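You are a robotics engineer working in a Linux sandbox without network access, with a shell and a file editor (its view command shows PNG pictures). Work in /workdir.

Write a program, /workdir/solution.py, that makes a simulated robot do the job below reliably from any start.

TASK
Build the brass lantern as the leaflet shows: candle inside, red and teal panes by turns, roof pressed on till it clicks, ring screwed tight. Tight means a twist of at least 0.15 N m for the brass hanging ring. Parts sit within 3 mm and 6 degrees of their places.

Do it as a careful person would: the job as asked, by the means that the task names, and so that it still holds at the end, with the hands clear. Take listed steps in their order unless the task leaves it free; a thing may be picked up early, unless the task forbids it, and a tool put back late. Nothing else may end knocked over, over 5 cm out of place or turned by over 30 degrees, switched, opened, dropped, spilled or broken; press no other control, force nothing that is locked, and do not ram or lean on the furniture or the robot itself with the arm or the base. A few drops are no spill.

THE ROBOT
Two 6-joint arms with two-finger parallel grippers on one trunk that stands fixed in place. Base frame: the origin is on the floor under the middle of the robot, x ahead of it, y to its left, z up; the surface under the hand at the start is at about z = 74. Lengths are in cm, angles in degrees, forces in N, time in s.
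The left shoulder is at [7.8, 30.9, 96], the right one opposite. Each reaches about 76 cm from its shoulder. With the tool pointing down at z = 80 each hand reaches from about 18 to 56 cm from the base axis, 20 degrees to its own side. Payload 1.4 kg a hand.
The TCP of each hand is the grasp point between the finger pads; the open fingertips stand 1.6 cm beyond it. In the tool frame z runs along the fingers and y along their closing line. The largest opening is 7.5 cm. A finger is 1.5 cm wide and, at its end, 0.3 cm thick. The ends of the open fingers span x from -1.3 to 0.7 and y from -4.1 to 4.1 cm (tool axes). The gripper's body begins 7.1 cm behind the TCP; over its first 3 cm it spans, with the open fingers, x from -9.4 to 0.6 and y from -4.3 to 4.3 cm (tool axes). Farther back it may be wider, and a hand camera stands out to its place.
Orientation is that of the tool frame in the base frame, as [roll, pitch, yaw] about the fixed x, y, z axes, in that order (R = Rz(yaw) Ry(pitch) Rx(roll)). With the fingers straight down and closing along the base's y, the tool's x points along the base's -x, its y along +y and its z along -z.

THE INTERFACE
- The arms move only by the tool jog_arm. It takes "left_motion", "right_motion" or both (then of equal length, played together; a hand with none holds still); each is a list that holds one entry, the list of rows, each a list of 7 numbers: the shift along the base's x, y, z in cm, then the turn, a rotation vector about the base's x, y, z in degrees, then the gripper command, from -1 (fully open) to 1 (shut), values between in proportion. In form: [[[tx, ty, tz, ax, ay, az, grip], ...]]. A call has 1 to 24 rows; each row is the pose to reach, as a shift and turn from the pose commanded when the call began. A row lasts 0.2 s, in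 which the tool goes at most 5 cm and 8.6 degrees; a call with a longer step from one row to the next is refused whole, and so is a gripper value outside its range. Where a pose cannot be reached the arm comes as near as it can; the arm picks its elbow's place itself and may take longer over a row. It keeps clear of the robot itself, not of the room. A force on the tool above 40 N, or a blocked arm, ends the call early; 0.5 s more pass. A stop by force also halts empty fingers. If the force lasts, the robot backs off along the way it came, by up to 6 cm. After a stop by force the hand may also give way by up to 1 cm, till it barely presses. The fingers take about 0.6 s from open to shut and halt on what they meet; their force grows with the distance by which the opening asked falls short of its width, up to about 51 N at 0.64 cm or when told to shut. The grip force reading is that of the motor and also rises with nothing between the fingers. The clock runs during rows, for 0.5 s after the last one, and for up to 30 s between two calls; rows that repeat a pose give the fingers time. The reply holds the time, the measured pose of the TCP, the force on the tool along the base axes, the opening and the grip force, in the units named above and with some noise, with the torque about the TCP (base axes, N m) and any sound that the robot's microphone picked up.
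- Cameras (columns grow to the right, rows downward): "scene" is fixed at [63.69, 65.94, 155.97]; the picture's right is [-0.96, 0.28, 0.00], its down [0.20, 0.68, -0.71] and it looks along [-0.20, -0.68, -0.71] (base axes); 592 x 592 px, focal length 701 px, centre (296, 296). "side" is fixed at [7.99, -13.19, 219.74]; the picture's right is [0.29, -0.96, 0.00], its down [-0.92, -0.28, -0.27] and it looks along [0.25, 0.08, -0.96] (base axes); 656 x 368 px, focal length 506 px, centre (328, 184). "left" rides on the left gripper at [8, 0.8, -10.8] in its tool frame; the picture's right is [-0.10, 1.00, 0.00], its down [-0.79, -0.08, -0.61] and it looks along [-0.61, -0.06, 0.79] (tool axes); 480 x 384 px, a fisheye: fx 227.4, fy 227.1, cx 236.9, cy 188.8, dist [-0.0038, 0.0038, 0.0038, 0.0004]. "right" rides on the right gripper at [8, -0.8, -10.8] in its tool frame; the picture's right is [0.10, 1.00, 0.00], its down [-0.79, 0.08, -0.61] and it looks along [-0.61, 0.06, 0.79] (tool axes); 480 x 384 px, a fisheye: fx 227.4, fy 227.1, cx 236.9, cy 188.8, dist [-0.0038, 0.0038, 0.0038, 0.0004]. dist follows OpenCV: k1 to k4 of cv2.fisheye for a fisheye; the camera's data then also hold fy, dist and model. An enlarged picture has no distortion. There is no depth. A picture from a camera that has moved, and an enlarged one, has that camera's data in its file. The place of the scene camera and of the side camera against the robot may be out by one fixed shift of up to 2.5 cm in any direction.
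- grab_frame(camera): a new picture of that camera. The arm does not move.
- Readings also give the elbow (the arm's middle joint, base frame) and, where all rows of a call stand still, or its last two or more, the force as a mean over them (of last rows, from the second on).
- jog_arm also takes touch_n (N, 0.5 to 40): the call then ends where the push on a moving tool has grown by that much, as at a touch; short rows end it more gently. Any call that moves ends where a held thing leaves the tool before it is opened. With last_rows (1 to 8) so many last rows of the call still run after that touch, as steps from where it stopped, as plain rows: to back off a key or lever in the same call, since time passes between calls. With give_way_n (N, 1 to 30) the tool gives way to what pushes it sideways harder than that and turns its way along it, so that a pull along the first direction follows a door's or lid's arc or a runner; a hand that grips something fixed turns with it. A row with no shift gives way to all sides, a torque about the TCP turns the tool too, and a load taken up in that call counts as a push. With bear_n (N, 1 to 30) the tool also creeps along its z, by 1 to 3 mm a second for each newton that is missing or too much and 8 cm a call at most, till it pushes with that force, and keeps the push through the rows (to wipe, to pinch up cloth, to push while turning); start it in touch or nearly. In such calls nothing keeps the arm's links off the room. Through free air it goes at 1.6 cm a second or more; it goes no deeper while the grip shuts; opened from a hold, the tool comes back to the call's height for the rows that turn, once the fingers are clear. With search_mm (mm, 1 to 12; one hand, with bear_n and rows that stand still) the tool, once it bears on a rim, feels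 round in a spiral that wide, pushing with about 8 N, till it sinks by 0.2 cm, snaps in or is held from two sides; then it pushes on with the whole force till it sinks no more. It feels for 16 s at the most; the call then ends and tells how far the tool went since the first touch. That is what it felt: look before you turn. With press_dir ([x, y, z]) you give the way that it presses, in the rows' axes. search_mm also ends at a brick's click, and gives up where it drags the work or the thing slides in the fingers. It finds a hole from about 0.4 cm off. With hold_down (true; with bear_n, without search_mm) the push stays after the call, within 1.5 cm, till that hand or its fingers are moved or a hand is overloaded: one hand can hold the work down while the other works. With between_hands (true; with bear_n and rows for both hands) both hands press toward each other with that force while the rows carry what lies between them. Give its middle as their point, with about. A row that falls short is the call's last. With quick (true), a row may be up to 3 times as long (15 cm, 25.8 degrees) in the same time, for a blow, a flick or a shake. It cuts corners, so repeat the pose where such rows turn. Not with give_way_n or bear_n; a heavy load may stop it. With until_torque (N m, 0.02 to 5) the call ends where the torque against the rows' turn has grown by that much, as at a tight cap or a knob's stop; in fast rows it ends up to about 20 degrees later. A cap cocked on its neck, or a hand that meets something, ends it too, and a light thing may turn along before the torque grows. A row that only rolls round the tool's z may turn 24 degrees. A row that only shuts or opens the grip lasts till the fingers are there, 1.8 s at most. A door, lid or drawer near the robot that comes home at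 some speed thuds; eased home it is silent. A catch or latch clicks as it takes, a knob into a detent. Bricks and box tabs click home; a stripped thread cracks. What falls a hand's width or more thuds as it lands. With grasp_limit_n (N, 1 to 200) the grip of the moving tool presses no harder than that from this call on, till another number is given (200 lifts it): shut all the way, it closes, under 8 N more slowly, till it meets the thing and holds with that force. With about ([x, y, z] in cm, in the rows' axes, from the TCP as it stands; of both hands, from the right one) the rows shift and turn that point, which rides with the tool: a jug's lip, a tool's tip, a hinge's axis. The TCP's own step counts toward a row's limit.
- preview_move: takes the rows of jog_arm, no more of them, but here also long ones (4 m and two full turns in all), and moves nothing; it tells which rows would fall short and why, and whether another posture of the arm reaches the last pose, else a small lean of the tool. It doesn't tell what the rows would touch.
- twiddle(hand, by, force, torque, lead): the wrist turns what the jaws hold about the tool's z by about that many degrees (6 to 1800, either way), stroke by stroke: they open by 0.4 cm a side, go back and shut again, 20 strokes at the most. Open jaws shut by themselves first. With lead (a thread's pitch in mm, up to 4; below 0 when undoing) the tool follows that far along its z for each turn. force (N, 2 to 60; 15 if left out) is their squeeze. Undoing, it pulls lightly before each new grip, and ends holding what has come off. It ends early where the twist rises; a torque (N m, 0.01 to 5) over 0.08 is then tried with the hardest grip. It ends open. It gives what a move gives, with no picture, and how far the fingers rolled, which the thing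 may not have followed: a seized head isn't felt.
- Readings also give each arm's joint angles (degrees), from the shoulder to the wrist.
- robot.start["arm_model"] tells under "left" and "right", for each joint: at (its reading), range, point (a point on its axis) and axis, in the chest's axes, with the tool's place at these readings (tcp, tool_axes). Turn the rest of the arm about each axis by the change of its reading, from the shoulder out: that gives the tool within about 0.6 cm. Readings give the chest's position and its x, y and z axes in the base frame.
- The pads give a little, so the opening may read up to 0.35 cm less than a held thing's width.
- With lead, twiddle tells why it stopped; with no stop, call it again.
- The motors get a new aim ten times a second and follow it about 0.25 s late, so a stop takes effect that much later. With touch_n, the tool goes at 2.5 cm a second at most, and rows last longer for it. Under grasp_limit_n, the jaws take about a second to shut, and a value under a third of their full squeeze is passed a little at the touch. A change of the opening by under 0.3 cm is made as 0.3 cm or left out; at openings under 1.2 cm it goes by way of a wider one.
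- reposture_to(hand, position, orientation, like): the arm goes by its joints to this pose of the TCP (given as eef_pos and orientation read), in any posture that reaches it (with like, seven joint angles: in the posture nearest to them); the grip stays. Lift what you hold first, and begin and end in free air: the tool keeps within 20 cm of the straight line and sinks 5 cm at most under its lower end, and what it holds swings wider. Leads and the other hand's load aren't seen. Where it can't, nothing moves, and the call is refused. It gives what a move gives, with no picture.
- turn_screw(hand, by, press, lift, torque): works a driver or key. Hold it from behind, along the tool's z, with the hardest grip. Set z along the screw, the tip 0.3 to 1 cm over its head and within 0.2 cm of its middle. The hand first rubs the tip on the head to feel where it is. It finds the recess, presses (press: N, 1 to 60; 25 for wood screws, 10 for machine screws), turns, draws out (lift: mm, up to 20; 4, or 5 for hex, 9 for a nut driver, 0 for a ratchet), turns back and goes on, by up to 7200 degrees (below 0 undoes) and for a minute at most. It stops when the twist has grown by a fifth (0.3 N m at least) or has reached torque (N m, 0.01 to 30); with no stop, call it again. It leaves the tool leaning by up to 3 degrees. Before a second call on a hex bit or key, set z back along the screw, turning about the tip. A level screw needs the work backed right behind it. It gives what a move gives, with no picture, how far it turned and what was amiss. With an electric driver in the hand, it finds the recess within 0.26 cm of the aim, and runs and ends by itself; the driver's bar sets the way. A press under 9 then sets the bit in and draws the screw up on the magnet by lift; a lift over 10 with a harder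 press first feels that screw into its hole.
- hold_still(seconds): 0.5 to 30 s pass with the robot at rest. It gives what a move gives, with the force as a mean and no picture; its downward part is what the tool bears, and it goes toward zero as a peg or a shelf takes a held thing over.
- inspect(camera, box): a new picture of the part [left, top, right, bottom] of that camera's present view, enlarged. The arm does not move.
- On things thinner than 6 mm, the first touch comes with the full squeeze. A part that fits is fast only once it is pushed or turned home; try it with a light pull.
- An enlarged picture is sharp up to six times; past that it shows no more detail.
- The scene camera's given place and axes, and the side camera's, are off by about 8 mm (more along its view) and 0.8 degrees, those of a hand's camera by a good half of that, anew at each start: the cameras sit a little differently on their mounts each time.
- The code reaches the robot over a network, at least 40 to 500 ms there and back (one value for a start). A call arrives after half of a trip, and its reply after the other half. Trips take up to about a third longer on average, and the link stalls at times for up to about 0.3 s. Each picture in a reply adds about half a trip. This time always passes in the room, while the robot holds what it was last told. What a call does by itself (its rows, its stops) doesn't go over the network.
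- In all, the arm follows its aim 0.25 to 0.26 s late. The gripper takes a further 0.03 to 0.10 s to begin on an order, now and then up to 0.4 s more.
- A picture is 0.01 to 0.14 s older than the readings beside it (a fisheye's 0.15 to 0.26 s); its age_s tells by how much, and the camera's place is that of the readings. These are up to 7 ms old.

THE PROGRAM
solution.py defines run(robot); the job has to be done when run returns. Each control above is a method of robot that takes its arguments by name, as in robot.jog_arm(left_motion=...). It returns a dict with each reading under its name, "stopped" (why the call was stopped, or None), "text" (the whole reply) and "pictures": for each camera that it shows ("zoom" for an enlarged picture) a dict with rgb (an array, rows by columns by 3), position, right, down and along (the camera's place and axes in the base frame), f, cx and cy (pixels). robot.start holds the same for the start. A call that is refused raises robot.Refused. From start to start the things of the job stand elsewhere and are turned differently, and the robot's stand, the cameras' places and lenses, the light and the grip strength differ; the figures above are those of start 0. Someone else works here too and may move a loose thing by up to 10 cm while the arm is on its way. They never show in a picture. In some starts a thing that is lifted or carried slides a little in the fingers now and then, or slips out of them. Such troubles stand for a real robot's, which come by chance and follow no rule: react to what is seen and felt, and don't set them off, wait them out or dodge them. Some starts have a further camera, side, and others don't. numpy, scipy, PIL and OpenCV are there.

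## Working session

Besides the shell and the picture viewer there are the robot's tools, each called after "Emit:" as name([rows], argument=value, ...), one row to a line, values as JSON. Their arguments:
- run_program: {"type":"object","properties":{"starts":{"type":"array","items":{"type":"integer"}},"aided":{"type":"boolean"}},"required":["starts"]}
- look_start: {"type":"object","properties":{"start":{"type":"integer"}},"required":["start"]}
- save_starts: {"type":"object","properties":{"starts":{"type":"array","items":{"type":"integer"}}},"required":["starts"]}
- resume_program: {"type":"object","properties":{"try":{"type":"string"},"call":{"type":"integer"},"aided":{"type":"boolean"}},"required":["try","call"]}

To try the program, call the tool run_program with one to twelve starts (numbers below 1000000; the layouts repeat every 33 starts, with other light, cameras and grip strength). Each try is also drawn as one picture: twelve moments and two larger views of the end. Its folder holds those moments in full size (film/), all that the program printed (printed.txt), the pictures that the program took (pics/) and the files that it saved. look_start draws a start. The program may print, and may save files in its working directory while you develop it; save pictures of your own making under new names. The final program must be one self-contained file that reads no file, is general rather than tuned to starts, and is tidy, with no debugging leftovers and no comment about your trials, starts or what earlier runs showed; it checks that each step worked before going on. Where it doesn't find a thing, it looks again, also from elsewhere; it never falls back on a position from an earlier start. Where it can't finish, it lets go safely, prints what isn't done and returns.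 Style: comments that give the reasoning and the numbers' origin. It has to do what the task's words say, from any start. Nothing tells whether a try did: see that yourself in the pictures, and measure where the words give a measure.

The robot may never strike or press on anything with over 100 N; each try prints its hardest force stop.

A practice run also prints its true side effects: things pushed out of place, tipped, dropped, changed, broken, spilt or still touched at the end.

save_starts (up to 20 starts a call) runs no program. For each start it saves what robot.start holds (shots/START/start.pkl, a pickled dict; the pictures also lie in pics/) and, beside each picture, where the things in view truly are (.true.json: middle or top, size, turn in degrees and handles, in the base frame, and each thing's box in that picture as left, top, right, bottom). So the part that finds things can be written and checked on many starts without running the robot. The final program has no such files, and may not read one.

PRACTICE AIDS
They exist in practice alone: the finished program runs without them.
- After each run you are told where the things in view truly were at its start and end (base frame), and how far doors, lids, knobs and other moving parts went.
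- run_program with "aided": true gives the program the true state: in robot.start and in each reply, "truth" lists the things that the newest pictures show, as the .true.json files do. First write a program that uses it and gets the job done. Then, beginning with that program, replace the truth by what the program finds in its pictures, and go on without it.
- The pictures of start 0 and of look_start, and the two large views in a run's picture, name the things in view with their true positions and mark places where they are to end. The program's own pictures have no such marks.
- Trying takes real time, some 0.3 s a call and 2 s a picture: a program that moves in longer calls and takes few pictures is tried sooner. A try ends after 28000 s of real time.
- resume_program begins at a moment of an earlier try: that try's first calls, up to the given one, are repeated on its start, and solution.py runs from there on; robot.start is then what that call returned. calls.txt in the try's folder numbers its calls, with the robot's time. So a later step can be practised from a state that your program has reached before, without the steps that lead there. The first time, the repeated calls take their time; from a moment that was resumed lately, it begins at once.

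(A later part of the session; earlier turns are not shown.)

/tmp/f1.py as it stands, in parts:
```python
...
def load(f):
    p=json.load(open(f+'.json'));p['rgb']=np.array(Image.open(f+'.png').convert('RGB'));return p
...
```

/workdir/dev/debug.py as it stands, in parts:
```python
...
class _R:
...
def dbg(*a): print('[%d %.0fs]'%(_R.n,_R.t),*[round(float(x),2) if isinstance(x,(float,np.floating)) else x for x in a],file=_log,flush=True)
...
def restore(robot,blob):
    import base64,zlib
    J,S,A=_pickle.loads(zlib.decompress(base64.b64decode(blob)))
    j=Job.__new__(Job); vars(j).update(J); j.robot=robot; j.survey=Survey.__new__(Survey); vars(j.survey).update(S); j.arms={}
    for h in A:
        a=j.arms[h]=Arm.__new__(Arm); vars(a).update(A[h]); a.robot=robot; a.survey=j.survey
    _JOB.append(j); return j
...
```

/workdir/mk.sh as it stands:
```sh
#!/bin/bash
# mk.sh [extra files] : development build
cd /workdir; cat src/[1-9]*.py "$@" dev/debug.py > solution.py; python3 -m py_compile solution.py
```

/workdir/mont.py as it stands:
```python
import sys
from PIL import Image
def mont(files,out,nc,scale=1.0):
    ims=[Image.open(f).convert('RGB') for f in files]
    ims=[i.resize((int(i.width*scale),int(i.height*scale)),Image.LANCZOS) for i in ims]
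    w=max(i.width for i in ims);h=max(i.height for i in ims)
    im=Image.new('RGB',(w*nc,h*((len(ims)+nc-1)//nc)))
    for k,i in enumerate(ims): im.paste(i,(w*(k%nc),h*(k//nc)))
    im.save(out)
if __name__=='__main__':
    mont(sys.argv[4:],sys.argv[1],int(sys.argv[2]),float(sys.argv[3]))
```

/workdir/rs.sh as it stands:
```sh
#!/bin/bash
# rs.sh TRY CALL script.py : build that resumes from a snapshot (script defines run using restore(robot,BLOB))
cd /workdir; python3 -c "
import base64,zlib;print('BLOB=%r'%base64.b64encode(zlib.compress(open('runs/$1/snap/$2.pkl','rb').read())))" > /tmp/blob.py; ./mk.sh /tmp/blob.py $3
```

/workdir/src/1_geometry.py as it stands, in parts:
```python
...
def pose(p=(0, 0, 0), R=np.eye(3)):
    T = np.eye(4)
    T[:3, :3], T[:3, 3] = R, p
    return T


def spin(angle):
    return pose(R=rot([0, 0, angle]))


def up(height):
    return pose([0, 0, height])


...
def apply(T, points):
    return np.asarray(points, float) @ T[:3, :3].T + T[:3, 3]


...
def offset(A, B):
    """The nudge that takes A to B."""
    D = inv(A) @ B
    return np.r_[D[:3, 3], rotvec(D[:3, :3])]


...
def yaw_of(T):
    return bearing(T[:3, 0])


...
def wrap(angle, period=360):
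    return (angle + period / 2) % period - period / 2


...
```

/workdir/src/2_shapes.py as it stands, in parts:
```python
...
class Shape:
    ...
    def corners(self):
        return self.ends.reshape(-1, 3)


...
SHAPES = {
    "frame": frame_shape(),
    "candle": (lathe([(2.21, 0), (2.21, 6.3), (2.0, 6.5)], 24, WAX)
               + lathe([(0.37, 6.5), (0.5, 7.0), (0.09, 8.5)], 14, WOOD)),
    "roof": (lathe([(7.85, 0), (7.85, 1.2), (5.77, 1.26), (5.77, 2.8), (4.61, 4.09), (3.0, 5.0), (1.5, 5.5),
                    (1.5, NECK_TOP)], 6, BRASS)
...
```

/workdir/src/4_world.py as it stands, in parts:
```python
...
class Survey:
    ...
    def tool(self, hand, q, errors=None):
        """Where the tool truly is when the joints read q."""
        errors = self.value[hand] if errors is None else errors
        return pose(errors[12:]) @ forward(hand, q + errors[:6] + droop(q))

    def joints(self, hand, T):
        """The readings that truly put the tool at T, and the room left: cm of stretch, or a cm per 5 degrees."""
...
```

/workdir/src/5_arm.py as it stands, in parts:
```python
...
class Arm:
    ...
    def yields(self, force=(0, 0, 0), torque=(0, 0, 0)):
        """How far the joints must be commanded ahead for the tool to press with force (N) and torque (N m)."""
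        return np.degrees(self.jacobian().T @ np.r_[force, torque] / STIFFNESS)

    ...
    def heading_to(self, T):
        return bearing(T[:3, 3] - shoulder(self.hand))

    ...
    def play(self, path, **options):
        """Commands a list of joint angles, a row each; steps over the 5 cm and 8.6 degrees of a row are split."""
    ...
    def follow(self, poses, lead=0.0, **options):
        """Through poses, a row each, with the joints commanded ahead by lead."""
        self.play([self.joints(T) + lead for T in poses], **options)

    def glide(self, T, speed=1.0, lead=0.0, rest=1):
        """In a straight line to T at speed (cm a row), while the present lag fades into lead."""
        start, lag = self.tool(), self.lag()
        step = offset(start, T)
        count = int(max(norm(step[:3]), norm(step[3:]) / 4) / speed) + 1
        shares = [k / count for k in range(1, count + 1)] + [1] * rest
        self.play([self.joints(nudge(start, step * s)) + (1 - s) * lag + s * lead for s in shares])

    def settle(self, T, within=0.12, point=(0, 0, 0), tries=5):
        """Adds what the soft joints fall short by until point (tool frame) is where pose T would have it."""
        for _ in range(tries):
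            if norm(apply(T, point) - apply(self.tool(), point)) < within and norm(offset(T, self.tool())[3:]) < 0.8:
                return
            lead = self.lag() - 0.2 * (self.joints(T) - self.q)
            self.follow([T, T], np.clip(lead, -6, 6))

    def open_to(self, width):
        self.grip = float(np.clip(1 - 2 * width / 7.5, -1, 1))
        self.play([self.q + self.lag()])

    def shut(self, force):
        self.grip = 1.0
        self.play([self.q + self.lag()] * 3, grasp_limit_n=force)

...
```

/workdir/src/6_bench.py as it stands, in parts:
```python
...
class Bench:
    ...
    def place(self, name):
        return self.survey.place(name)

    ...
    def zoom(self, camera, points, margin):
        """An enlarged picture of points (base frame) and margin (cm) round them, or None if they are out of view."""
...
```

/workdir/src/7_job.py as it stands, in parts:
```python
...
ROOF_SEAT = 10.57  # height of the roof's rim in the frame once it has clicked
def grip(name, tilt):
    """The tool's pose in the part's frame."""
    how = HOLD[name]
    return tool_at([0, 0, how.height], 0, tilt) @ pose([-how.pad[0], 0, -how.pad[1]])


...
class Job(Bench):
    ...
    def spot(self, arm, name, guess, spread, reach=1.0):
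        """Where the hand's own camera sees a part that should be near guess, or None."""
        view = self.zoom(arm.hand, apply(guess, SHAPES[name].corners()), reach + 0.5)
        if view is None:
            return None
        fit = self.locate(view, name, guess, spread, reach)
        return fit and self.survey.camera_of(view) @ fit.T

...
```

```bash
cd /workdir; for s in 8 9; do sed -n '/===== ring/,$p' runs/012_start$s/log.txt | tr -s ' ' | cut -c1-260 | grep -v "^ " | grep -v locate; done
```

```text
[147 176s] ===== ring
[147 176s] grip right 40.0 43.31
[150 182s] seen right ring q 0.85 miss 3.27 [ 45.49 -41.76 26.76] [-0.81 -0.26 -0.24]
[157 193s] shut 0.6 [ 0.12 0.09 0.02 -0.08 -0.06 0.02]
[164 204s] gauge left [ 0.02 -0.03 0. 0.13 0.11 0.27] [0.16 0.09 0.07 0.37 0.48 0.64]
[165 204s] gauge right [ 0.03 -0.02 -0.06 -0.08 0.24 -0.57] [0.07 0.03 0.04 0.33 0.52 0.52]
[168 209s] hover [ 0.08 0.01 0.03 -0.15 -0.09 0.02] room 4.47 lag [-0.09 -0.58 -0.29 -0.07 -0.42 -0.02]
[169 210s] ring [ 0. 0.13 0.7 -0.02 0.02 0.06] [-0.21 -0.35 -0.41 -0.16 -0.48 -0.07] [-4.5 -2.2 -2.6]
[170 212s] ring [-0.03 -0.04 0.61 -0.37 -0.2 -0.08] [-0.08 -0.19 -0.1 -0.24 -0.54 -0.03] [1.4 0.2 0.2]
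[171 214s] ring [-0.03 -0.08 0.4 -0.42 -0.5 -0.15] [ 0.02 0.04 -0.2 -0.08 -0.36 -0.12] [3.8 1. 1.9]
[172 214s] on [-0.03 -0.08 0.4 -0.42 -0.5 -0.15] [ 0.02 0.04 -0.2 -0.08 -0.36 -0.12] [3.8 1. 1.9] [-0.1 0.14 0.04] 0.56 [([44.1, 5.3, 89.9], 175.0, 0), ([44.1, 5.3, 97.4], 85.0, 0)]
[172 214s] [{'name': 'brass hanging ring', 'centre': [44.1, 5.3, 97.4], 'size': [3.9, 2.1, 5.1], 'yaw': 85.0, 'tilt': 0, 'foot_top_z': [94.9, 100.0]}]
[174 215s] back [ 0.03 -0.23 0.43 -0.27 -0.58 43.87] [ 0.08 0.46 -1.07 0.82 -0.86 -1.04] [ 3. 2. -0.6] [ 0.09 0.07 -0.07] 0.56 [([44.1, 5.3, 89.9], 175.0, 0), ([44.1, 5.3, 97.4], 87.0, 0)]
[176 220s] turned [ -0.03 -0.08 0.41 0.62 -0.41 -44.28] [ 0.21 0.62 -1.28 0.83 0.35 0.84] [ 0.8 -1.1 -1. ] [-0.11 -0.04 0.04] 0.56 [([44.1, 5.3, 89.9], 175.0, 0), ([44.1, 5.3, 97.4], -1.0, 0)]
[184 235s] stroke 0 [ 0.09 -0.25 0.3 -0.04 -0.53 -44.16] [ 0.18 0.17 -0.93 0.81 -0.21 1.23] [ 0. -0.8 -0.4] [-0.22 -0.06 0.02] 3.56 [([44.1, 5.3, 89.9], 175.0, 0), ([44.1, 5.3, 97.4], -90.0, 0)]
[193 251s] stroke 1 [ 0.04 -0.18 -0.04 0.01 0.09 -44.58] [ 0.19 -0.68 0.25 -0.28 -0.09 0.66] [-3.2 -6.2 -4.7] [-0.07 -0.28 0.1 ] 0.6 [([44.1, 5.3, 89.9], 174.0, 0), ([44.1, 5.3, 97.4], 179.0, 0)]
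[204 269s] stroke 2 [ 0.03 -0.17 -0.19 -0.02 -0.23 -44.72] [ 0.09 -0.36 0.03 -0.2 -0.34 0.51] [-1.7 -2.1 0.3] [ 0.03 -0.06 0.04] 3.6 [([44.1, 5.3, 89.9], 174.0, 0), ([44.1, 5.3, 97.3], 89.0, 0)]
[212 284s] stroke 3 [ 0.25 -0.39 -0.05 -0.19 -1.14 -44.59] [ 0.15 0.1 -0.45 0.75 -0.77 0.96] [ 1.1 0.4 -0.1] [-0.19 -0.05 0.07] 0.64 [([44.1, 5.3, 89.9], 174.0, 0), ([44.1, 5.3, 97.3], -1.0, 0)]
[222 301s] stroke 4 [ 0.05 -0.24 -0.14 0.11 -0.6 -44.54] [ 0.17 0.31 -1.09 0.77 -0.29 0.79] [3.1 3.8 0.4] [-0.12 0. 0.01] 3.56 [([44.1, 5.3, 89.9], 174.0, 0), ([44.1, 5.3, 97.3], -90.0, 0)]
[229 312s] !! jog_arm ['stopped in row 1 (right hand): the held thing left the tool; the commanded pose is now the measured one']
[229 312s] Traceback (most recent call last):
<run_path>.Stopped: stopped in row 1 (right hand): the held thing left the tool; the commanded pose is now the measured one

[229 312s] real 440.37 cpu 21.9
[143 173s] ===== ring
[143 173s] grip right 30.0 -5.96
[146 178s] seen right ring q 0.85 miss 3.21 [ 41.06 -38.31 160.39] [ 0.46 -0.21 0.39]
[153 188s] shut 0.58 [ 0.12 0.02 -0.02 0.35 0.2 -0.01]
[160 199s] gauge left [-0.06 0.07 -0.04 0.66 -0.21 -0.15] [0.19 0.08 0.07 0.39 0.52 0.71]
[161 199s] gauge right [-0.1 0.05 0.02 0.33 -0.41 -0.11] [0.07 0.03 0.05 0.31 0.49 0.48]
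[166 206s] hover [-0.07 -0.05 0.02 -0. 0.12 0.06] room 4.19 lag [ 0.09 -0.57 -0.08 -0.19 0.02 -0.06]
[167 207s] ring [ 0.09 -0.12 0.77 -0.09 0.03 0. ] [ 0.11 -0.3 -0.1 -0.48 0.11 -0.06] [1.5 0.1 0. ]
[168 209s] ring [ 0.05 -0.04 0.43 0.17 0.12 -0.04] [ 0.09 -0.2 -0.16 -0.26 -0.02 -0.08] [ 2.1 0.7 -0.2]
[169 210s] ring [ 0.05 0.01 0.42 0.36 0.31 -0.13] [ 0.13 -0.03 0.41 -0.7 -0.02 -0.15] [1.5 1.3 3.3]
[170 210s] on [ 0.05 0.01 0.42 0.36 0.31 -0.13] [ 0.13 -0.03 0.41 -0.7 -0.02 -0.15] [1.5 1.3 3.3] [-0.1 0.19 -0.01] 0.58 [([41.2, -3.0, 89.9], 49.0, 0), ([41.2, -3.0, 97.4], -101.0, 0)]
[170 210s] [{'name': 'brass hanging ring', 'centre': [41.2, -3.0, 97.4], 'size': [3.9, 2.1, 5.1], 'yaw': -101.0, 'tilt': 0, 'foot_top_z': [94.9, 100.0]}]
[172 212s] back [ 0.01 0.08 0.39 0.37 0.36 44.45] [ 0.09 0.07 -0.07 -0.15 -0.32 -0.57] [-0.1 -0.8 -2.1] [ 0.09 0.15 -0.07] 0.58 [([41.2, -3.0, 89.9], 49.0, 0), ([41.2, -3.0, 97.4], -98.0, 0)]
[174 217s] turned [ -0. 0.05 0.41 -0.46 0.69 -44.41] [ 0.26 0.48 -0.73 0.49 0.4 0.65] [-1.3 -1.2 -1.5] [-0.07 -0.04 0.06] 0.58 [([41.2, -3.0, 89.9], 49.0, 0), ([41.2, -3.0, 97.4], 174.0, 0)]
[182 232s] stroke 0 [ -0.14 0.15 0.45 -0.25 1.13 -44.3 ] [ 0.25 0.56 -0.91 1.05 0.13 0.93] [-0.9 -0.5 1. ] [-0.19 0.04 0.03] 3.57 [([41.2, -3.0, 89.9], 49.0, 0), ([41.2, -3.0, 97.4], 84.0, 0)]
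[189 246s] stroke 1 [ -0.15 0.06 0.55 -0.63 0.94 -44.71] [ 0.29 0.35 -0.35 0.45 0.34 0.36] [-0.9 -1.8 -1.1] [ 0.03 -0.09 0.06] 0.61 [([41.2, -3.0, 89.9], 49.0, 0), ([41.2, -3.0, 97.4], -6.0, 0)]
[196 260s] stroke 2 [ -0.17 0.13 0.67 -0.02 1.25 -44.32] [ 0.11 0.47 -0.63 0.85 -0.17 0.89] [-1.3 -3. 0.6] [-0.07 -0.08 0.05] 3.57 [([41.2, -3.0, 89.9], 49.0, 0), ([41.2, -3.0, 97.3], -96.0, 0)]
[203 274s] stroke 3 [ -0.27 0.18 0.73 -0.47 1.54 -44.58] [ 0.29 0.66 -1.12 1.5 0.03 0.68] [-1.8 -1.3 -0.2] [-0.08 -0.09 0.02] 0.61 [([41.2, -3.0, 89.9], 49.0, 0), ([41.2, -3.0, 97.3], 174.0, 0)]
[210 288s] stroke 4 [ -0.16 0.18 0.81 0.05 1.44 -44.33] [ 0.1 0.66 -1.08 1.27 -0.31 0.94] [ 0.2 -0.3 -0.1] [-0.2 0.02 0.03] 3.57 [([41.2, -3.0, 89.9], 49.0, 0), ([41.2, -3.0, 97.3], 84.0, 0)]
[218 303s] stroke 5 [ -0.13 0.06 0.71 -0.44 0.97 -44.83] [ 0.19 0.33 -0.78 0.79 0.09 0.23] [-3.2 -4.2 0. ] [ 0.08 -0.13 0.05] 0.61 [([41.2, -3.0, 89.9], 49.0, 0), ([41.2, -3.0, 97.2], -7.0, 0)]
[225 317s] stroke 6 [ -0.17 0.35 0.87 0.08 1.44 -44.24] [ 0.34 0.7 -0.97 1.26 -0.19 1.28] [-2.4 -1.9 0.7] [-0.17 -0.07 0.05] 3.57 [([41.2, -3.0, 89.9], 49.0, 0), ([41.2, -3.0, 97.2], -96.0, 0)]
[233 332s] stroke 7 [ -0.09 0.08 0.82 -0.59 0.81 -44.77] [ 0.31 0.35 -0.67 0.62 0.35 0.32] [3.3 1. 0.1] [-0.05 0.08 0.08] 0.61 [([41.2, -3.0, 89.9], 49.0, 0), ([41.2, -3.0, 97.2], 173.0, 0)]
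[241 347s] stroke 8 [ -0.1 0.07 0.9 -0.14 1.19 -44.26] [ 0.08 0.63 -0.93 0.97 -0.04 0.86] [-1. 0.2 -0.5] [-0.12 0.01 0.01] 3.57 [([41.2, -3.0, 89.9], 49.0, 0), ([41.2, -3.0, 97.1], 84.0, 0)]
[249 362s] stroke 9 [ -0.1 0.07 0.84 -0.39 0.84 -44.69] [ 0.22 0.29 -0.61 0.6 0.18 0.4 ] [ 2.2 1.7 -0.8] [-0.03 0.09 0.06] 0.61 [([41.2, -3.0, 89.9], 49.0, 0), ([41.2, -3.0, 97.1], -7.0, 0)]
[256 376s] stroke 10 [ -0.14 0.2 0.99 0.34 1.44 -44.21] [ 0.03 0.61 -0.86 1.04 -0.51 1.11] [-0.2 -0.3 0.4] [-0.19 -0.01 0.04] 3.57 [([41.2, -3.0, 89.9], 49.0, 0), ([41.2, -3.0, 97.1], -96.0, 0)]
[264 392s] stroke 11 [ -0.38 -0.31 0.96 -0.98 1.01 -43.23] [ 0.08 0.41 -0.81 1.56 1.14 1.49] [-0.7 -2.2 0.5] [ 0.03 -0.13 0.29] 0.61 [([41.1, -2.5, 89.9], -12.0, 0), ([41.1, -2.5, 97.1], 176.0, 0)]
[274 408s] !! jog_arm ['stopped in row 7 (right hand): the held thing left the tool; the commanded pose is now the measured one']
[274 408s] Traceback (most recent call last):
<run_path>.Stopped: stopped in row 7 (right hand): the held thing left the tool; the commanded pose is now the measured one

[274 408s] real 631.13 cpu 21.56
```

```bash
cd /workdir && python3 - <<'E'
import pickle,sys
import numpy as np
for s,rng in ((8,range(213,229)),(9,range(264,274))):
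    st,rec=pickle.load(open(f'runs/012_start{s}/rec.pkl','rb'))
    for i in rng:
        k,kw,o=rec[i]
        if k=='jog_arm': print(i+1,len(kw['right_motion'][0]),np.round(kw['right_motion'][0][-1],2),kw.get('grasp_limit_n'),o['time_s'],o['right_opening'],o['right_finger_force'],o['right_force'],o['right_ft_torque'])
E
sed -n '/===== roof/,/===== bead/p' runs/012_start8/log.txt | tr -s ' ' | cut -c1-200; r=runs/012_start9; python3 mont.py /tmp/m.png 4 0.55 $r/fit/01{3[1-9],4[0-9],5[0-9],6[0-1]}.jpg 2>/dev/null || python3 mont.py /tmp/m.png 4 0.55 $(ls $r/fit/*.jpg | tail -12)
```

```text
214 1 [-0.    0.   -0.    0.    0.   -0.   -0.47] None 286.7 5.48 0.0 [4.2, 4.4, 2.4] [-0.04, 0.0, -0.01]
215 14 [ 0.12 -0.21  0.12 -2.44 -2.61 89.56 -0.47] None 290.1 5.48 0.1 [-2.2, -2.0, -1.2] [0.01, -0.02, -0.02]
216 2 [ 0.07 -0.09 -0.74 -0.84  0.64  0.02 -0.47] None 291.1 5.48 0.0 [-2.0, -0.1, -1.5] [0.03, 0.02, 0.01]
217 2 [ 0.03 -0.09 -0.29 -0.35  0.01  0.11 -0.47] None 292.1 5.48 0.1 [0.0, -0.5, -0.6] [-0.01, 0.0, -0.01]
218 2 [-0.02 -0.07 -0.13 -0.12  0.14 -0.28 -0.47] None 293.2 5.48 0.1 [2.4, 1.3, -0.4] [0.0, 0.0, 0.03]
219 2 [ 0.05  0.01  0.56  0.29 -0.43 -0.14 -0.47] None 294.2 5.48 0.0 [-0.5, -0.7, 0.2] [0.03, -0.01, 0.01]
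220 3 [ 0. -0. -0. -0.  0. -0.  1.] 40 296.1 3.56 36.8 [0.6, 0.8, -0.4] [0.01, -0.06, -0.03]
221 21 [-6.400e-01  5.800e-01 -3.000e-02  1.910e+00  2.240e+00 -8.972e+01
  1.000e+00] None 301.0 3.56 36.9 [3.1, 3.8, 0.4] [-0.12, 0.0, 0.01]
223 2 [ 0.17 -0.17  0.42  0.29 -0.54  0.46  1.  ] None 302.2 3.56 36.4 [1.3, 2.6, -0.4] [-0.22, -0.03, -0.04]
224 1 [-0.   -0.   -0.    0.    0.   -0.   -0.47] None 303.3 5.48 0.0 [0.9, -1.0, 0.3] [-0.05, 0.0, 0.01]
225 14 [ 0.33 -0.17  0.12 -2.03 -3.14 89.51 -0.47] None 306.7 5.48 0.1 [-1.4, -0.5, -0.8] [-0.02, -0.03, 0.0]
226 2 [ 0.15 -0.03 -0.69 -0.76  0.65  0.1  -0.47] None 307.7 5.48 0.0 [-3.2, -2.1, -0.3] [0.03, -0.05, -0.01]
227 2 [ 0.04 -0.09 -0.1  -0.2   0.08 -0.17 -0.47] None 308.8 5.48 0.0 [-1.6, -0.6, -0.5] [-0.01, -0.01, 0.02]
228 2 [-0.05 -0.03 -0.16 -0.11  0.08  0.07 -0.47] None 309.8 5.48 0.1 [0.1, -0.1, 0.5] [-0.02, 0.03, 0.01]
229 3 [ 0.  0.  0. -0.  0. -0.  1.] 40 312.2 0.6 49.4 [-0.4, -0.8, 0.6] [0.03, 0.0, 0.03]
265 2 [ 0.08  0.4   0.43  1.29 -0.67  1.74  1.  ] None 393.1 0.61 45.6 [1.5, 0.6, -0.9] [0.01, -0.02, 0.15]
266 1 [-0.   -0.   -0.    0.    0.    0.   -0.47] None 394.3 5.51 0.1 [-0.7, -0.1, -0.9] [0.0, 0.0, 0.02]
267 14 [-3.000e-02 -5.800e-01  2.300e-01  4.570e+00  1.300e+00  8.814e+01
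 -4.700e-01] None 397.8 5.51 0.1 [-1.8, -1.5, -0.7] [-0.04, -0.03, -0.02]
268 2 [ 0.12  0.   -0.39 -0.14  0.7  -0.09 -0.47] None 398.8 5.51 0.0 [-0.5, -0.2, -1.5] [-0.02, -0.02, -0.01]
269 2 [ 0.08 -0.01 -0.18  0.    0.2  -0.08 -0.47] None 399.8 5.51 0.0 [2.2, 0.6, 0.2] [-0.03, 0.03, -0.03]
270 2 [-0.11 -0.03 -0.09 -0.13 -0.05 -0.01 -0.47] None 400.9 5.51 0.1 [-2.0, -0.3, -0.9] [0.0, -0.02, 0.0]
271 2 [ 0.03 -0.08  0.11  0.   -0.21 -0.1  -0.47] None 401.9 5.51 0.1 [-1.9, -0.2, -0.2] [-0.02, 0.0, -0.02]
272 2 [-0.06  0.02  0.14  0.01 -0.21 -0.02 -0.47] None 402.9 5.51 0.0 [1.6, -0.2, 0.0] [-0.03, 0.01, -0.01]
273 3 [-0.  0.  0.  0.  0.  0.  1.] 40 404.8 3.57 32.3 [-1.0, 0.6, 0.6] [0.04, -0.04, 0.02]
274 21 [ -0.11   0.27  -0.27  -6.3   -2.23 -89.51   1.  ] None 407.8 0.0 41.8 [-0.4, 0.8, 0.1] [-0.06, 0.01, -0.05]
[90 97s] ===== roof
[90 97s] grip right 25.0 4.59
[95 105s] seen right roof q 0.88 miss 1.63 [ 48.25 -23.74 13.23] [-0.85 0.06 0.23]
[99 109s] locate right roof 0.8 [-0.02 -0.22 -0.05 -0.11 0.07 -0.23]
[102 115s] shut 2.56 [-0.02 -0.04 0.1 -0.36 -0.47 -0.17]
[104 117s] locate right roof 0.82 [-0.02 -0.04 -0.03 -0.12 0.07 0.01]
[107 123s] locate right roof 0.75 [ 0.01 0.06 -0.01 0.02 -0.03 -0.02]
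[108 123s] locate left roof 0.75 [ 0.04 0.12 -0.31 0.43 -0.24 -0.24]
[108 123s] locate left frame 0.71 [-0.29 0.4 -0.28 0.49 0.33 -0.16]
[108 123s] gauge left [-0.1 -0.22 -0.03 -0.1 0.02 -0.09] [0.04 0.04 0.04 0.16 0.14 0.16]
[109 123s] locate right roof 0.7 [ 0. 0. 0.01 0.01 -0. -0. ]
[109 123s] locate right frame 0.78 [-0.17 0.37 0.05 0.56 0.15 0.21]
[109 123s] gauge right [-0.14 -0.24 -0.03 -0.4 0.4 -0.22] [0.06 0.05 0.09 0.23 0.3 0.22]
[110 126s] hover [-0.03 0.06 0.04 -0.03 0.42 0.08] room 3.45 lag [ 0.04 -0.23 -0.29 -1.06 -0.39 -0.06]
[111 127s] roof 12 [ 0.06 -0.03 0.05 -0.1 -0.18 0.13] [ 0.05 -0.11 -0.41 -0.87 -0.38 0.08] [-0.8 -0.6 0.5]
[112 129s] roof 20 [-0.18 -0.13 -0.21 -0.03 0.42 0.08] [0.18 3.86 2.47 3.4 0.15 0.18] [-3.7 -1.8 8.2]
[113 130s] roof 24 [-0.43 -0.01 -0.42 0.05 0.82 0.12] [0.11 6.86 3.63 6.29 0.49 0.15] [ 0.4 0.3 18.7]
[114 132s] !! jog_arm ['heard: snap']
[114 132s] roof 28 [-0.61 0.06 -0.76 0.12 1.32 0.16] [0.06 8.02 4.27 7.53 0.63 0.15] [-1.5 -0.2 21.8]
[118 138s] seen left frame q 0.85 miss 3.26 [43.34 5.42 -5.71] [-0.76 0.12 0.29]
[118 138s] ===== bead
```

View /tmp/m.png

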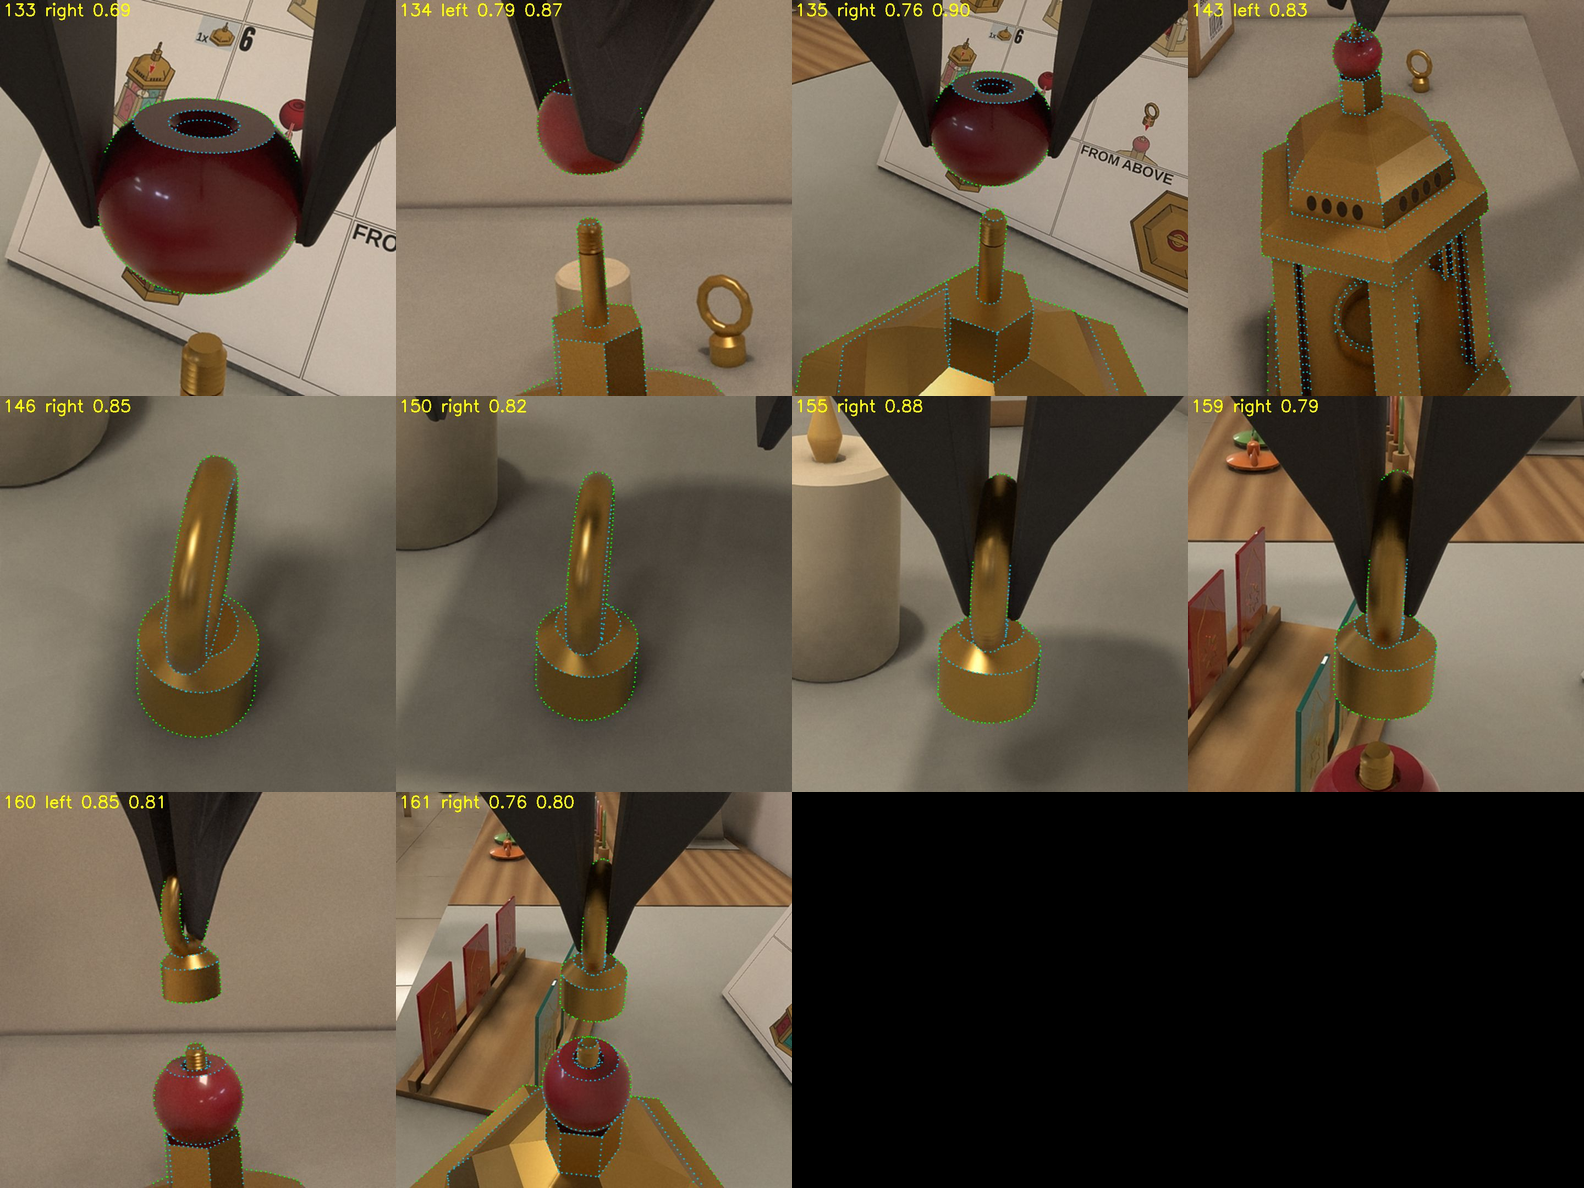

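```bash
cd /workdir && cat > dev/e7.py <<'E'
def run(robot):
    j=restore(robot,BLOB); arm=j.arms['right']; lead=np.array([0,-.2,-.2,-.3,0,0])
    def state(text):
        j.zoom("left", apply(P, SHAPES["ring"].corners()), 2)
        d={t['name'][-4:]:t for t in _R.last}
        dbg(text, offset(P, arm.tool() @ inv(G)), arm.force, arm.torque, arm.opening, d['ring']['centre'], d['roof']['yaw'], wrap(d['ring']['yaw']-d['roof']['yaw']))
    G=grip('ring',35)@pose([0.2,0,0.3])
    P=j.place('frame')@up(ROOF_SEAT+10.1); P=P@spin(arm.heading_to(P)-yaw_of(P))
    def regrip(turn):
        nonlocal P
        arm.glide(arm.tool(),lead=lead); arm.open_to(5.5)
        a=offset(P,arm.tool()@inv(G))[5]
        arm.follow([P@spin(x)@G for x in [*np.linspace(a,45,13),45]],lead)
        Q=j.spot(arm,'ring',P@spin(45+turn),[.4,.4,.3,.5,.5,5])
        if Q is not None: P[:3,3]=Q[:3,3]
        arm.settle(P@spin(45)@G,.2)
        try: arm.shut(45)
        except Stopped: pass
    def stroke(a,b,push,step=5,**k):
        T=[P@spin(x)@G for x in [*np.linspace(a,b,int(abs(b-a)/step)+2),b]]
        q0=arm.q; path=[]
        for t in T: arm.q=arm.joints(t); path.append(arm.q+lead+arm.yields([0,0,-push]))
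        arm.q=q0
        try: arm.play(path,**k)
        except Stopped: pass
        state('stroke %d %d push %d'%(a,b,push))
        return offset(P,arm.tool()@inv(G))[5]
    regrip(90); stroke(45,-45,2,until_torque=.12)
    regrip(0); a=stroke(45,-45,2,until_torque=.12)
    for k in range(4): stroke(a,a-2,0); a-=2
    stroke(a,-45,0)
    regrip(90); a=45
    for p in (0,4,8,12): stroke(a,a-10,p,2); a-=10
    stroke(a,-45,0)
    regrip(0); a=45
    for p in (4,8,12,16,20,24): stroke(a,a-14,p,2); a-=14
    arm.glide(arm.tool(),lead=lead); arm.open_to(5.5); arm.glide(up(5)@arm.tool())
E
./rs.sh 012_start9 249 dev/e7.py
```

```text
(no output)
```

Emit:
resume_program(try="012_start9", call=249, aided=true)

```text
start 9: the program ran to its end; ended at 455 s after 66 calls; force stops 0; side effects: none; picture: runs/013_start9/film.png
truly, at the start (base frame, cm): brass lantern frame middle [41.2, -3.1, 79.6], turned 13.0 degrees; short battery candle middle [47.9, -34.9, 78.3], turned 93.0 degrees; red glass pane middle [35.8, 33.7, 79.4], turned -108.0 degrees; teal glass pane middle [45.3, 30.5, 79.4], turned -108.0 degrees; red glass pane middle [33.3, 26.1, 79.4], turned -108.0 degrees; teal glass pane middle [42.8, 22.9, 79.4], turned -108.0 degrees; red glass pane middle [30.8, 18.5, 79.4], turned -108.0 degrees; teal glass pane middle [40.3, 15.3, 79.4], turned -108.0 degrees; red glass bead middle [35.1, -24.1, 75.2], turned -117.0 degrees; brass lantern roof middle [62.3, -24.7, 79.3], turned 25.0 degrees; brass hanging ring middle [40.6, -38.1, 76.6], turned 160.0 degrees; pane rack middle [38.0, 24.5, 75.1], turned -108.0 degrees; lantern leaflet middle [73.5, 8.6, 87.3], turned -85.0 degrees
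truly, at the end (base frame, cm): brass lantern frame middle [41.3, -1.8, 79.6], turned -79.0 degrees; short battery candle middle [47.9, -34.9, 78.3], turned 93.0 degrees; red glass pane middle [35.8, 33.7, 79.4], turned -108.0 degrees; teal glass pane middle [45.3, 30.5, 79.4], turned -108.0 degrees; red glass pane middle [33.3, 26.1, 79.4], turned -108.0 degrees; teal glass pane middle [42.8, 22.9, 79.4], turned -108.0 degrees; red glass pane middle [30.8, 18.5, 79.4], turned -108.0 degrees; teal glass pane middle [40.3, 15.3, 79.4], turned -108.0 degrees; red glass bead middle [41.4, -1.8, 93.3], turned -173.0 degrees; brass lantern roof middle [41.3, -1.8, 89.9], turned -19.0 degrees; brass hanging ring middle [41.3, -1.8, 97.1], turned 173.0 degrees; pane rack middle [38.0, 24.5, 75.1], turned -108.0 degrees; lantern leaflet middle [73.5, 8.6, 87.3], turned -85.0 degrees
```

```bash
cd /workdir; cat runs/013*/log.txt | tr -s ' ' | cut -c1-220
```

```text
[4 368s] locate right ring 0.85 [ 0.02 0.19 -0.11 -0.36 -0.26 0.65]
[9 378s] stroke 45 -45 push 2 [ 0.16 -0.07 0.09 0.11 -0.3 -44.66] [-3.1 -3.1 0.2] [ 0.09 -0.14 0.02] 3.57 [41.2, -3.0, 97.1] 49.0 -146.0
[13 383s] locate right ring 0.81 [ 0.02 -0.05 0. 0.14 -0.14 1.25]
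[17 390s] !! jog_arm ['stopped in row 8 (right hand): the torque grew by the amount asked; the commanded pose is now the measured one']
[18 390s] stroke 45 -45 push 2 [ 0.15 0.35 0.11 0.61 -0.65 21.44] [-1.2 -1.8 -0.8] [ 0.08 0.05 -0.09] 0.61 [41.1, -2.9, 97.1] 47.0 -169.0
[20 392s] stroke 21 19 push 0 [ 0.14 0.23 0.13 0.47 -0.59 20.82] [1.5 1.6 0.1] [-0.19 0.23 0.04] 0.61 [41.1, -2.9, 97.1] 47.0 -168.0
[22 393s] stroke 19 17 push 0 [ 0.16 0.24 0.12 0.34 -0.36 19.8 ] [0.3 0.4 0.6] [ 0.12 -0.04 0.16] 0.61 [41.1, -2.9, 97.1] 47.0 -169.0
[24 395s] stroke 17 15 push 0 [ 0.16 0.33 0.12 0.28 -0.35 18.28] [-0.6 -0.9 -0.1] [ 0.21 -0.12 0.2 ] 0.61 [41.1, -2.8, 97.1] 47.0 -170.0
[26 396s] stroke 15 13 push 0 [ 0.11 0.35 0.12 0.19 -0.36 16.1 ] [-1.2 -1.1 -0.1] [ 0.22 -0.13 0.21] 0.61 [41.0, -2.9, 97.1] 45.0 -170.0
[28 400s] stroke 13 -45 push 0 [ 0.38 0.11 0.17 0.37 -0.48 -42.59] [-0.1 -1.1 -1. ] [ 0. -0.09 0.23] 0.61 [41.3, -2.7, 97.1] -11.0 -172.0
[32 406s] locate right ring 0.82 [ 0.03 -0.35 -0.04 -0.53 -0.07 3.85]
[37 413s] stroke 45 35 push 0 [ 0.04 0.11 -0.04 -0.26 -0.11 37.1 ] [0.6 0.4 0.5] [ 0.05 -0.05 0.16] 3.51 [41.3, -2.7, 97.1] -12.0 -172.0
[39 415s] stroke 35 25 push 4 [-0.14 0.02 -0.15 0.47 0.67 25.44] [ 0.9 -0.3 3.8] [ 0.05 -0.05 -0.09] 3.31 [41.3, -2.7, 97.1] -12.0 -172.0
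[40 418s] !! jog_arm ['stopped in row 8 (right hand): the held thing left the tool; the commanded pose is now the measured one']
[41 418s] stroke 25 15 push 8 [-1.51 -0.61 -0.37 -0.35 3.25 14.45] [2.8 2.1 2.8] [ 0.06 0.15 -0.04] 0.61 [41.4, -2.8, 97.1] -11.0 -116.0
[43 421s] stroke 15 5 push 12 [-1.57 -0.2 -0.51 -0.09 3.43 4.89] [-1.6 -2.3 14.4] [-0.02 0.06 0.07] 0.61 [41.4, -2.8, 97.1] -11.0 -126.0
[45 424s] stroke 5 -45 push 0 [ -0.56 1.62 -0.33 1.76 2.41 -42.51] [-3.5 0.4 -1.5] [0. 0. 0.09] 0.61 [41.1, -1.8, 97.1] -20.0 -164.0
[49 430s] locate right ring 0.33 [ 0.89 0.25 0. 0.4 -0.1 5.11]
[53 436s] stroke 45 31 push 4 [-0.23 0.5 -0.09 0.46 0.35 33.68] [ 1.9 -2.6 6.7] [0.08 0.03 0.5 ] 3.54 [41.1, -1.7, 97.1] -20.0 -173.0
[54 439s] !! jog_arm ['stopped in row 7 (right hand): the held thing left the tool; the commanded pose is now the measured one']
[55 439s] stroke 31 17 push 8 [-2.76 0.51 -2.22 2.57 6.57 22.97] [ 1.5 -0.4 0. ] [-0.02 0.03 -0.04] 0.0 [41.3, -1.9, 97.1] -19.0 -168.0
[57 442s] stroke 17 3 push 12 [-3.79 -0.21 -3.77 -0.42 10.44 3.2 ] [-0.9 -2.7 3.2] [ 0.27 -0.25 0.07] 0.0 [41.3, -1.8, 97.1] -19.0 -168.0
[59 445s] stroke 3 -11 push 16 [ -5.32 0.23 -4.65 -1.46 13.84 -10.12] [-4. -1.6 5.4] [ 0.29 -0.32 0.05] 0.0 [41.3, -1.8, 97.1] -19.0 -168.0
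[61 448s] stroke -11 -25 push 20 [ -5.75 0.78 -4.66 -2.82 14.78 -23.04] [-5. -1.5 8. ] [ 0.47 -0.61 0.11] 0.0 [41.3, -1.8, 97.1] -19.0 -168.0
[63 450s] stroke -25 -39 push 24 [ -5.86 1.6 -4.6 -3.6 15.95 -36.18] [-7.8 -1.4 11.7] [ 0.42 -0.92 0.12] 0.0 [41.5, -1.8, 97.1] -19.0 -168.0
[66 455s] real 142.85 cpu 1.95
```

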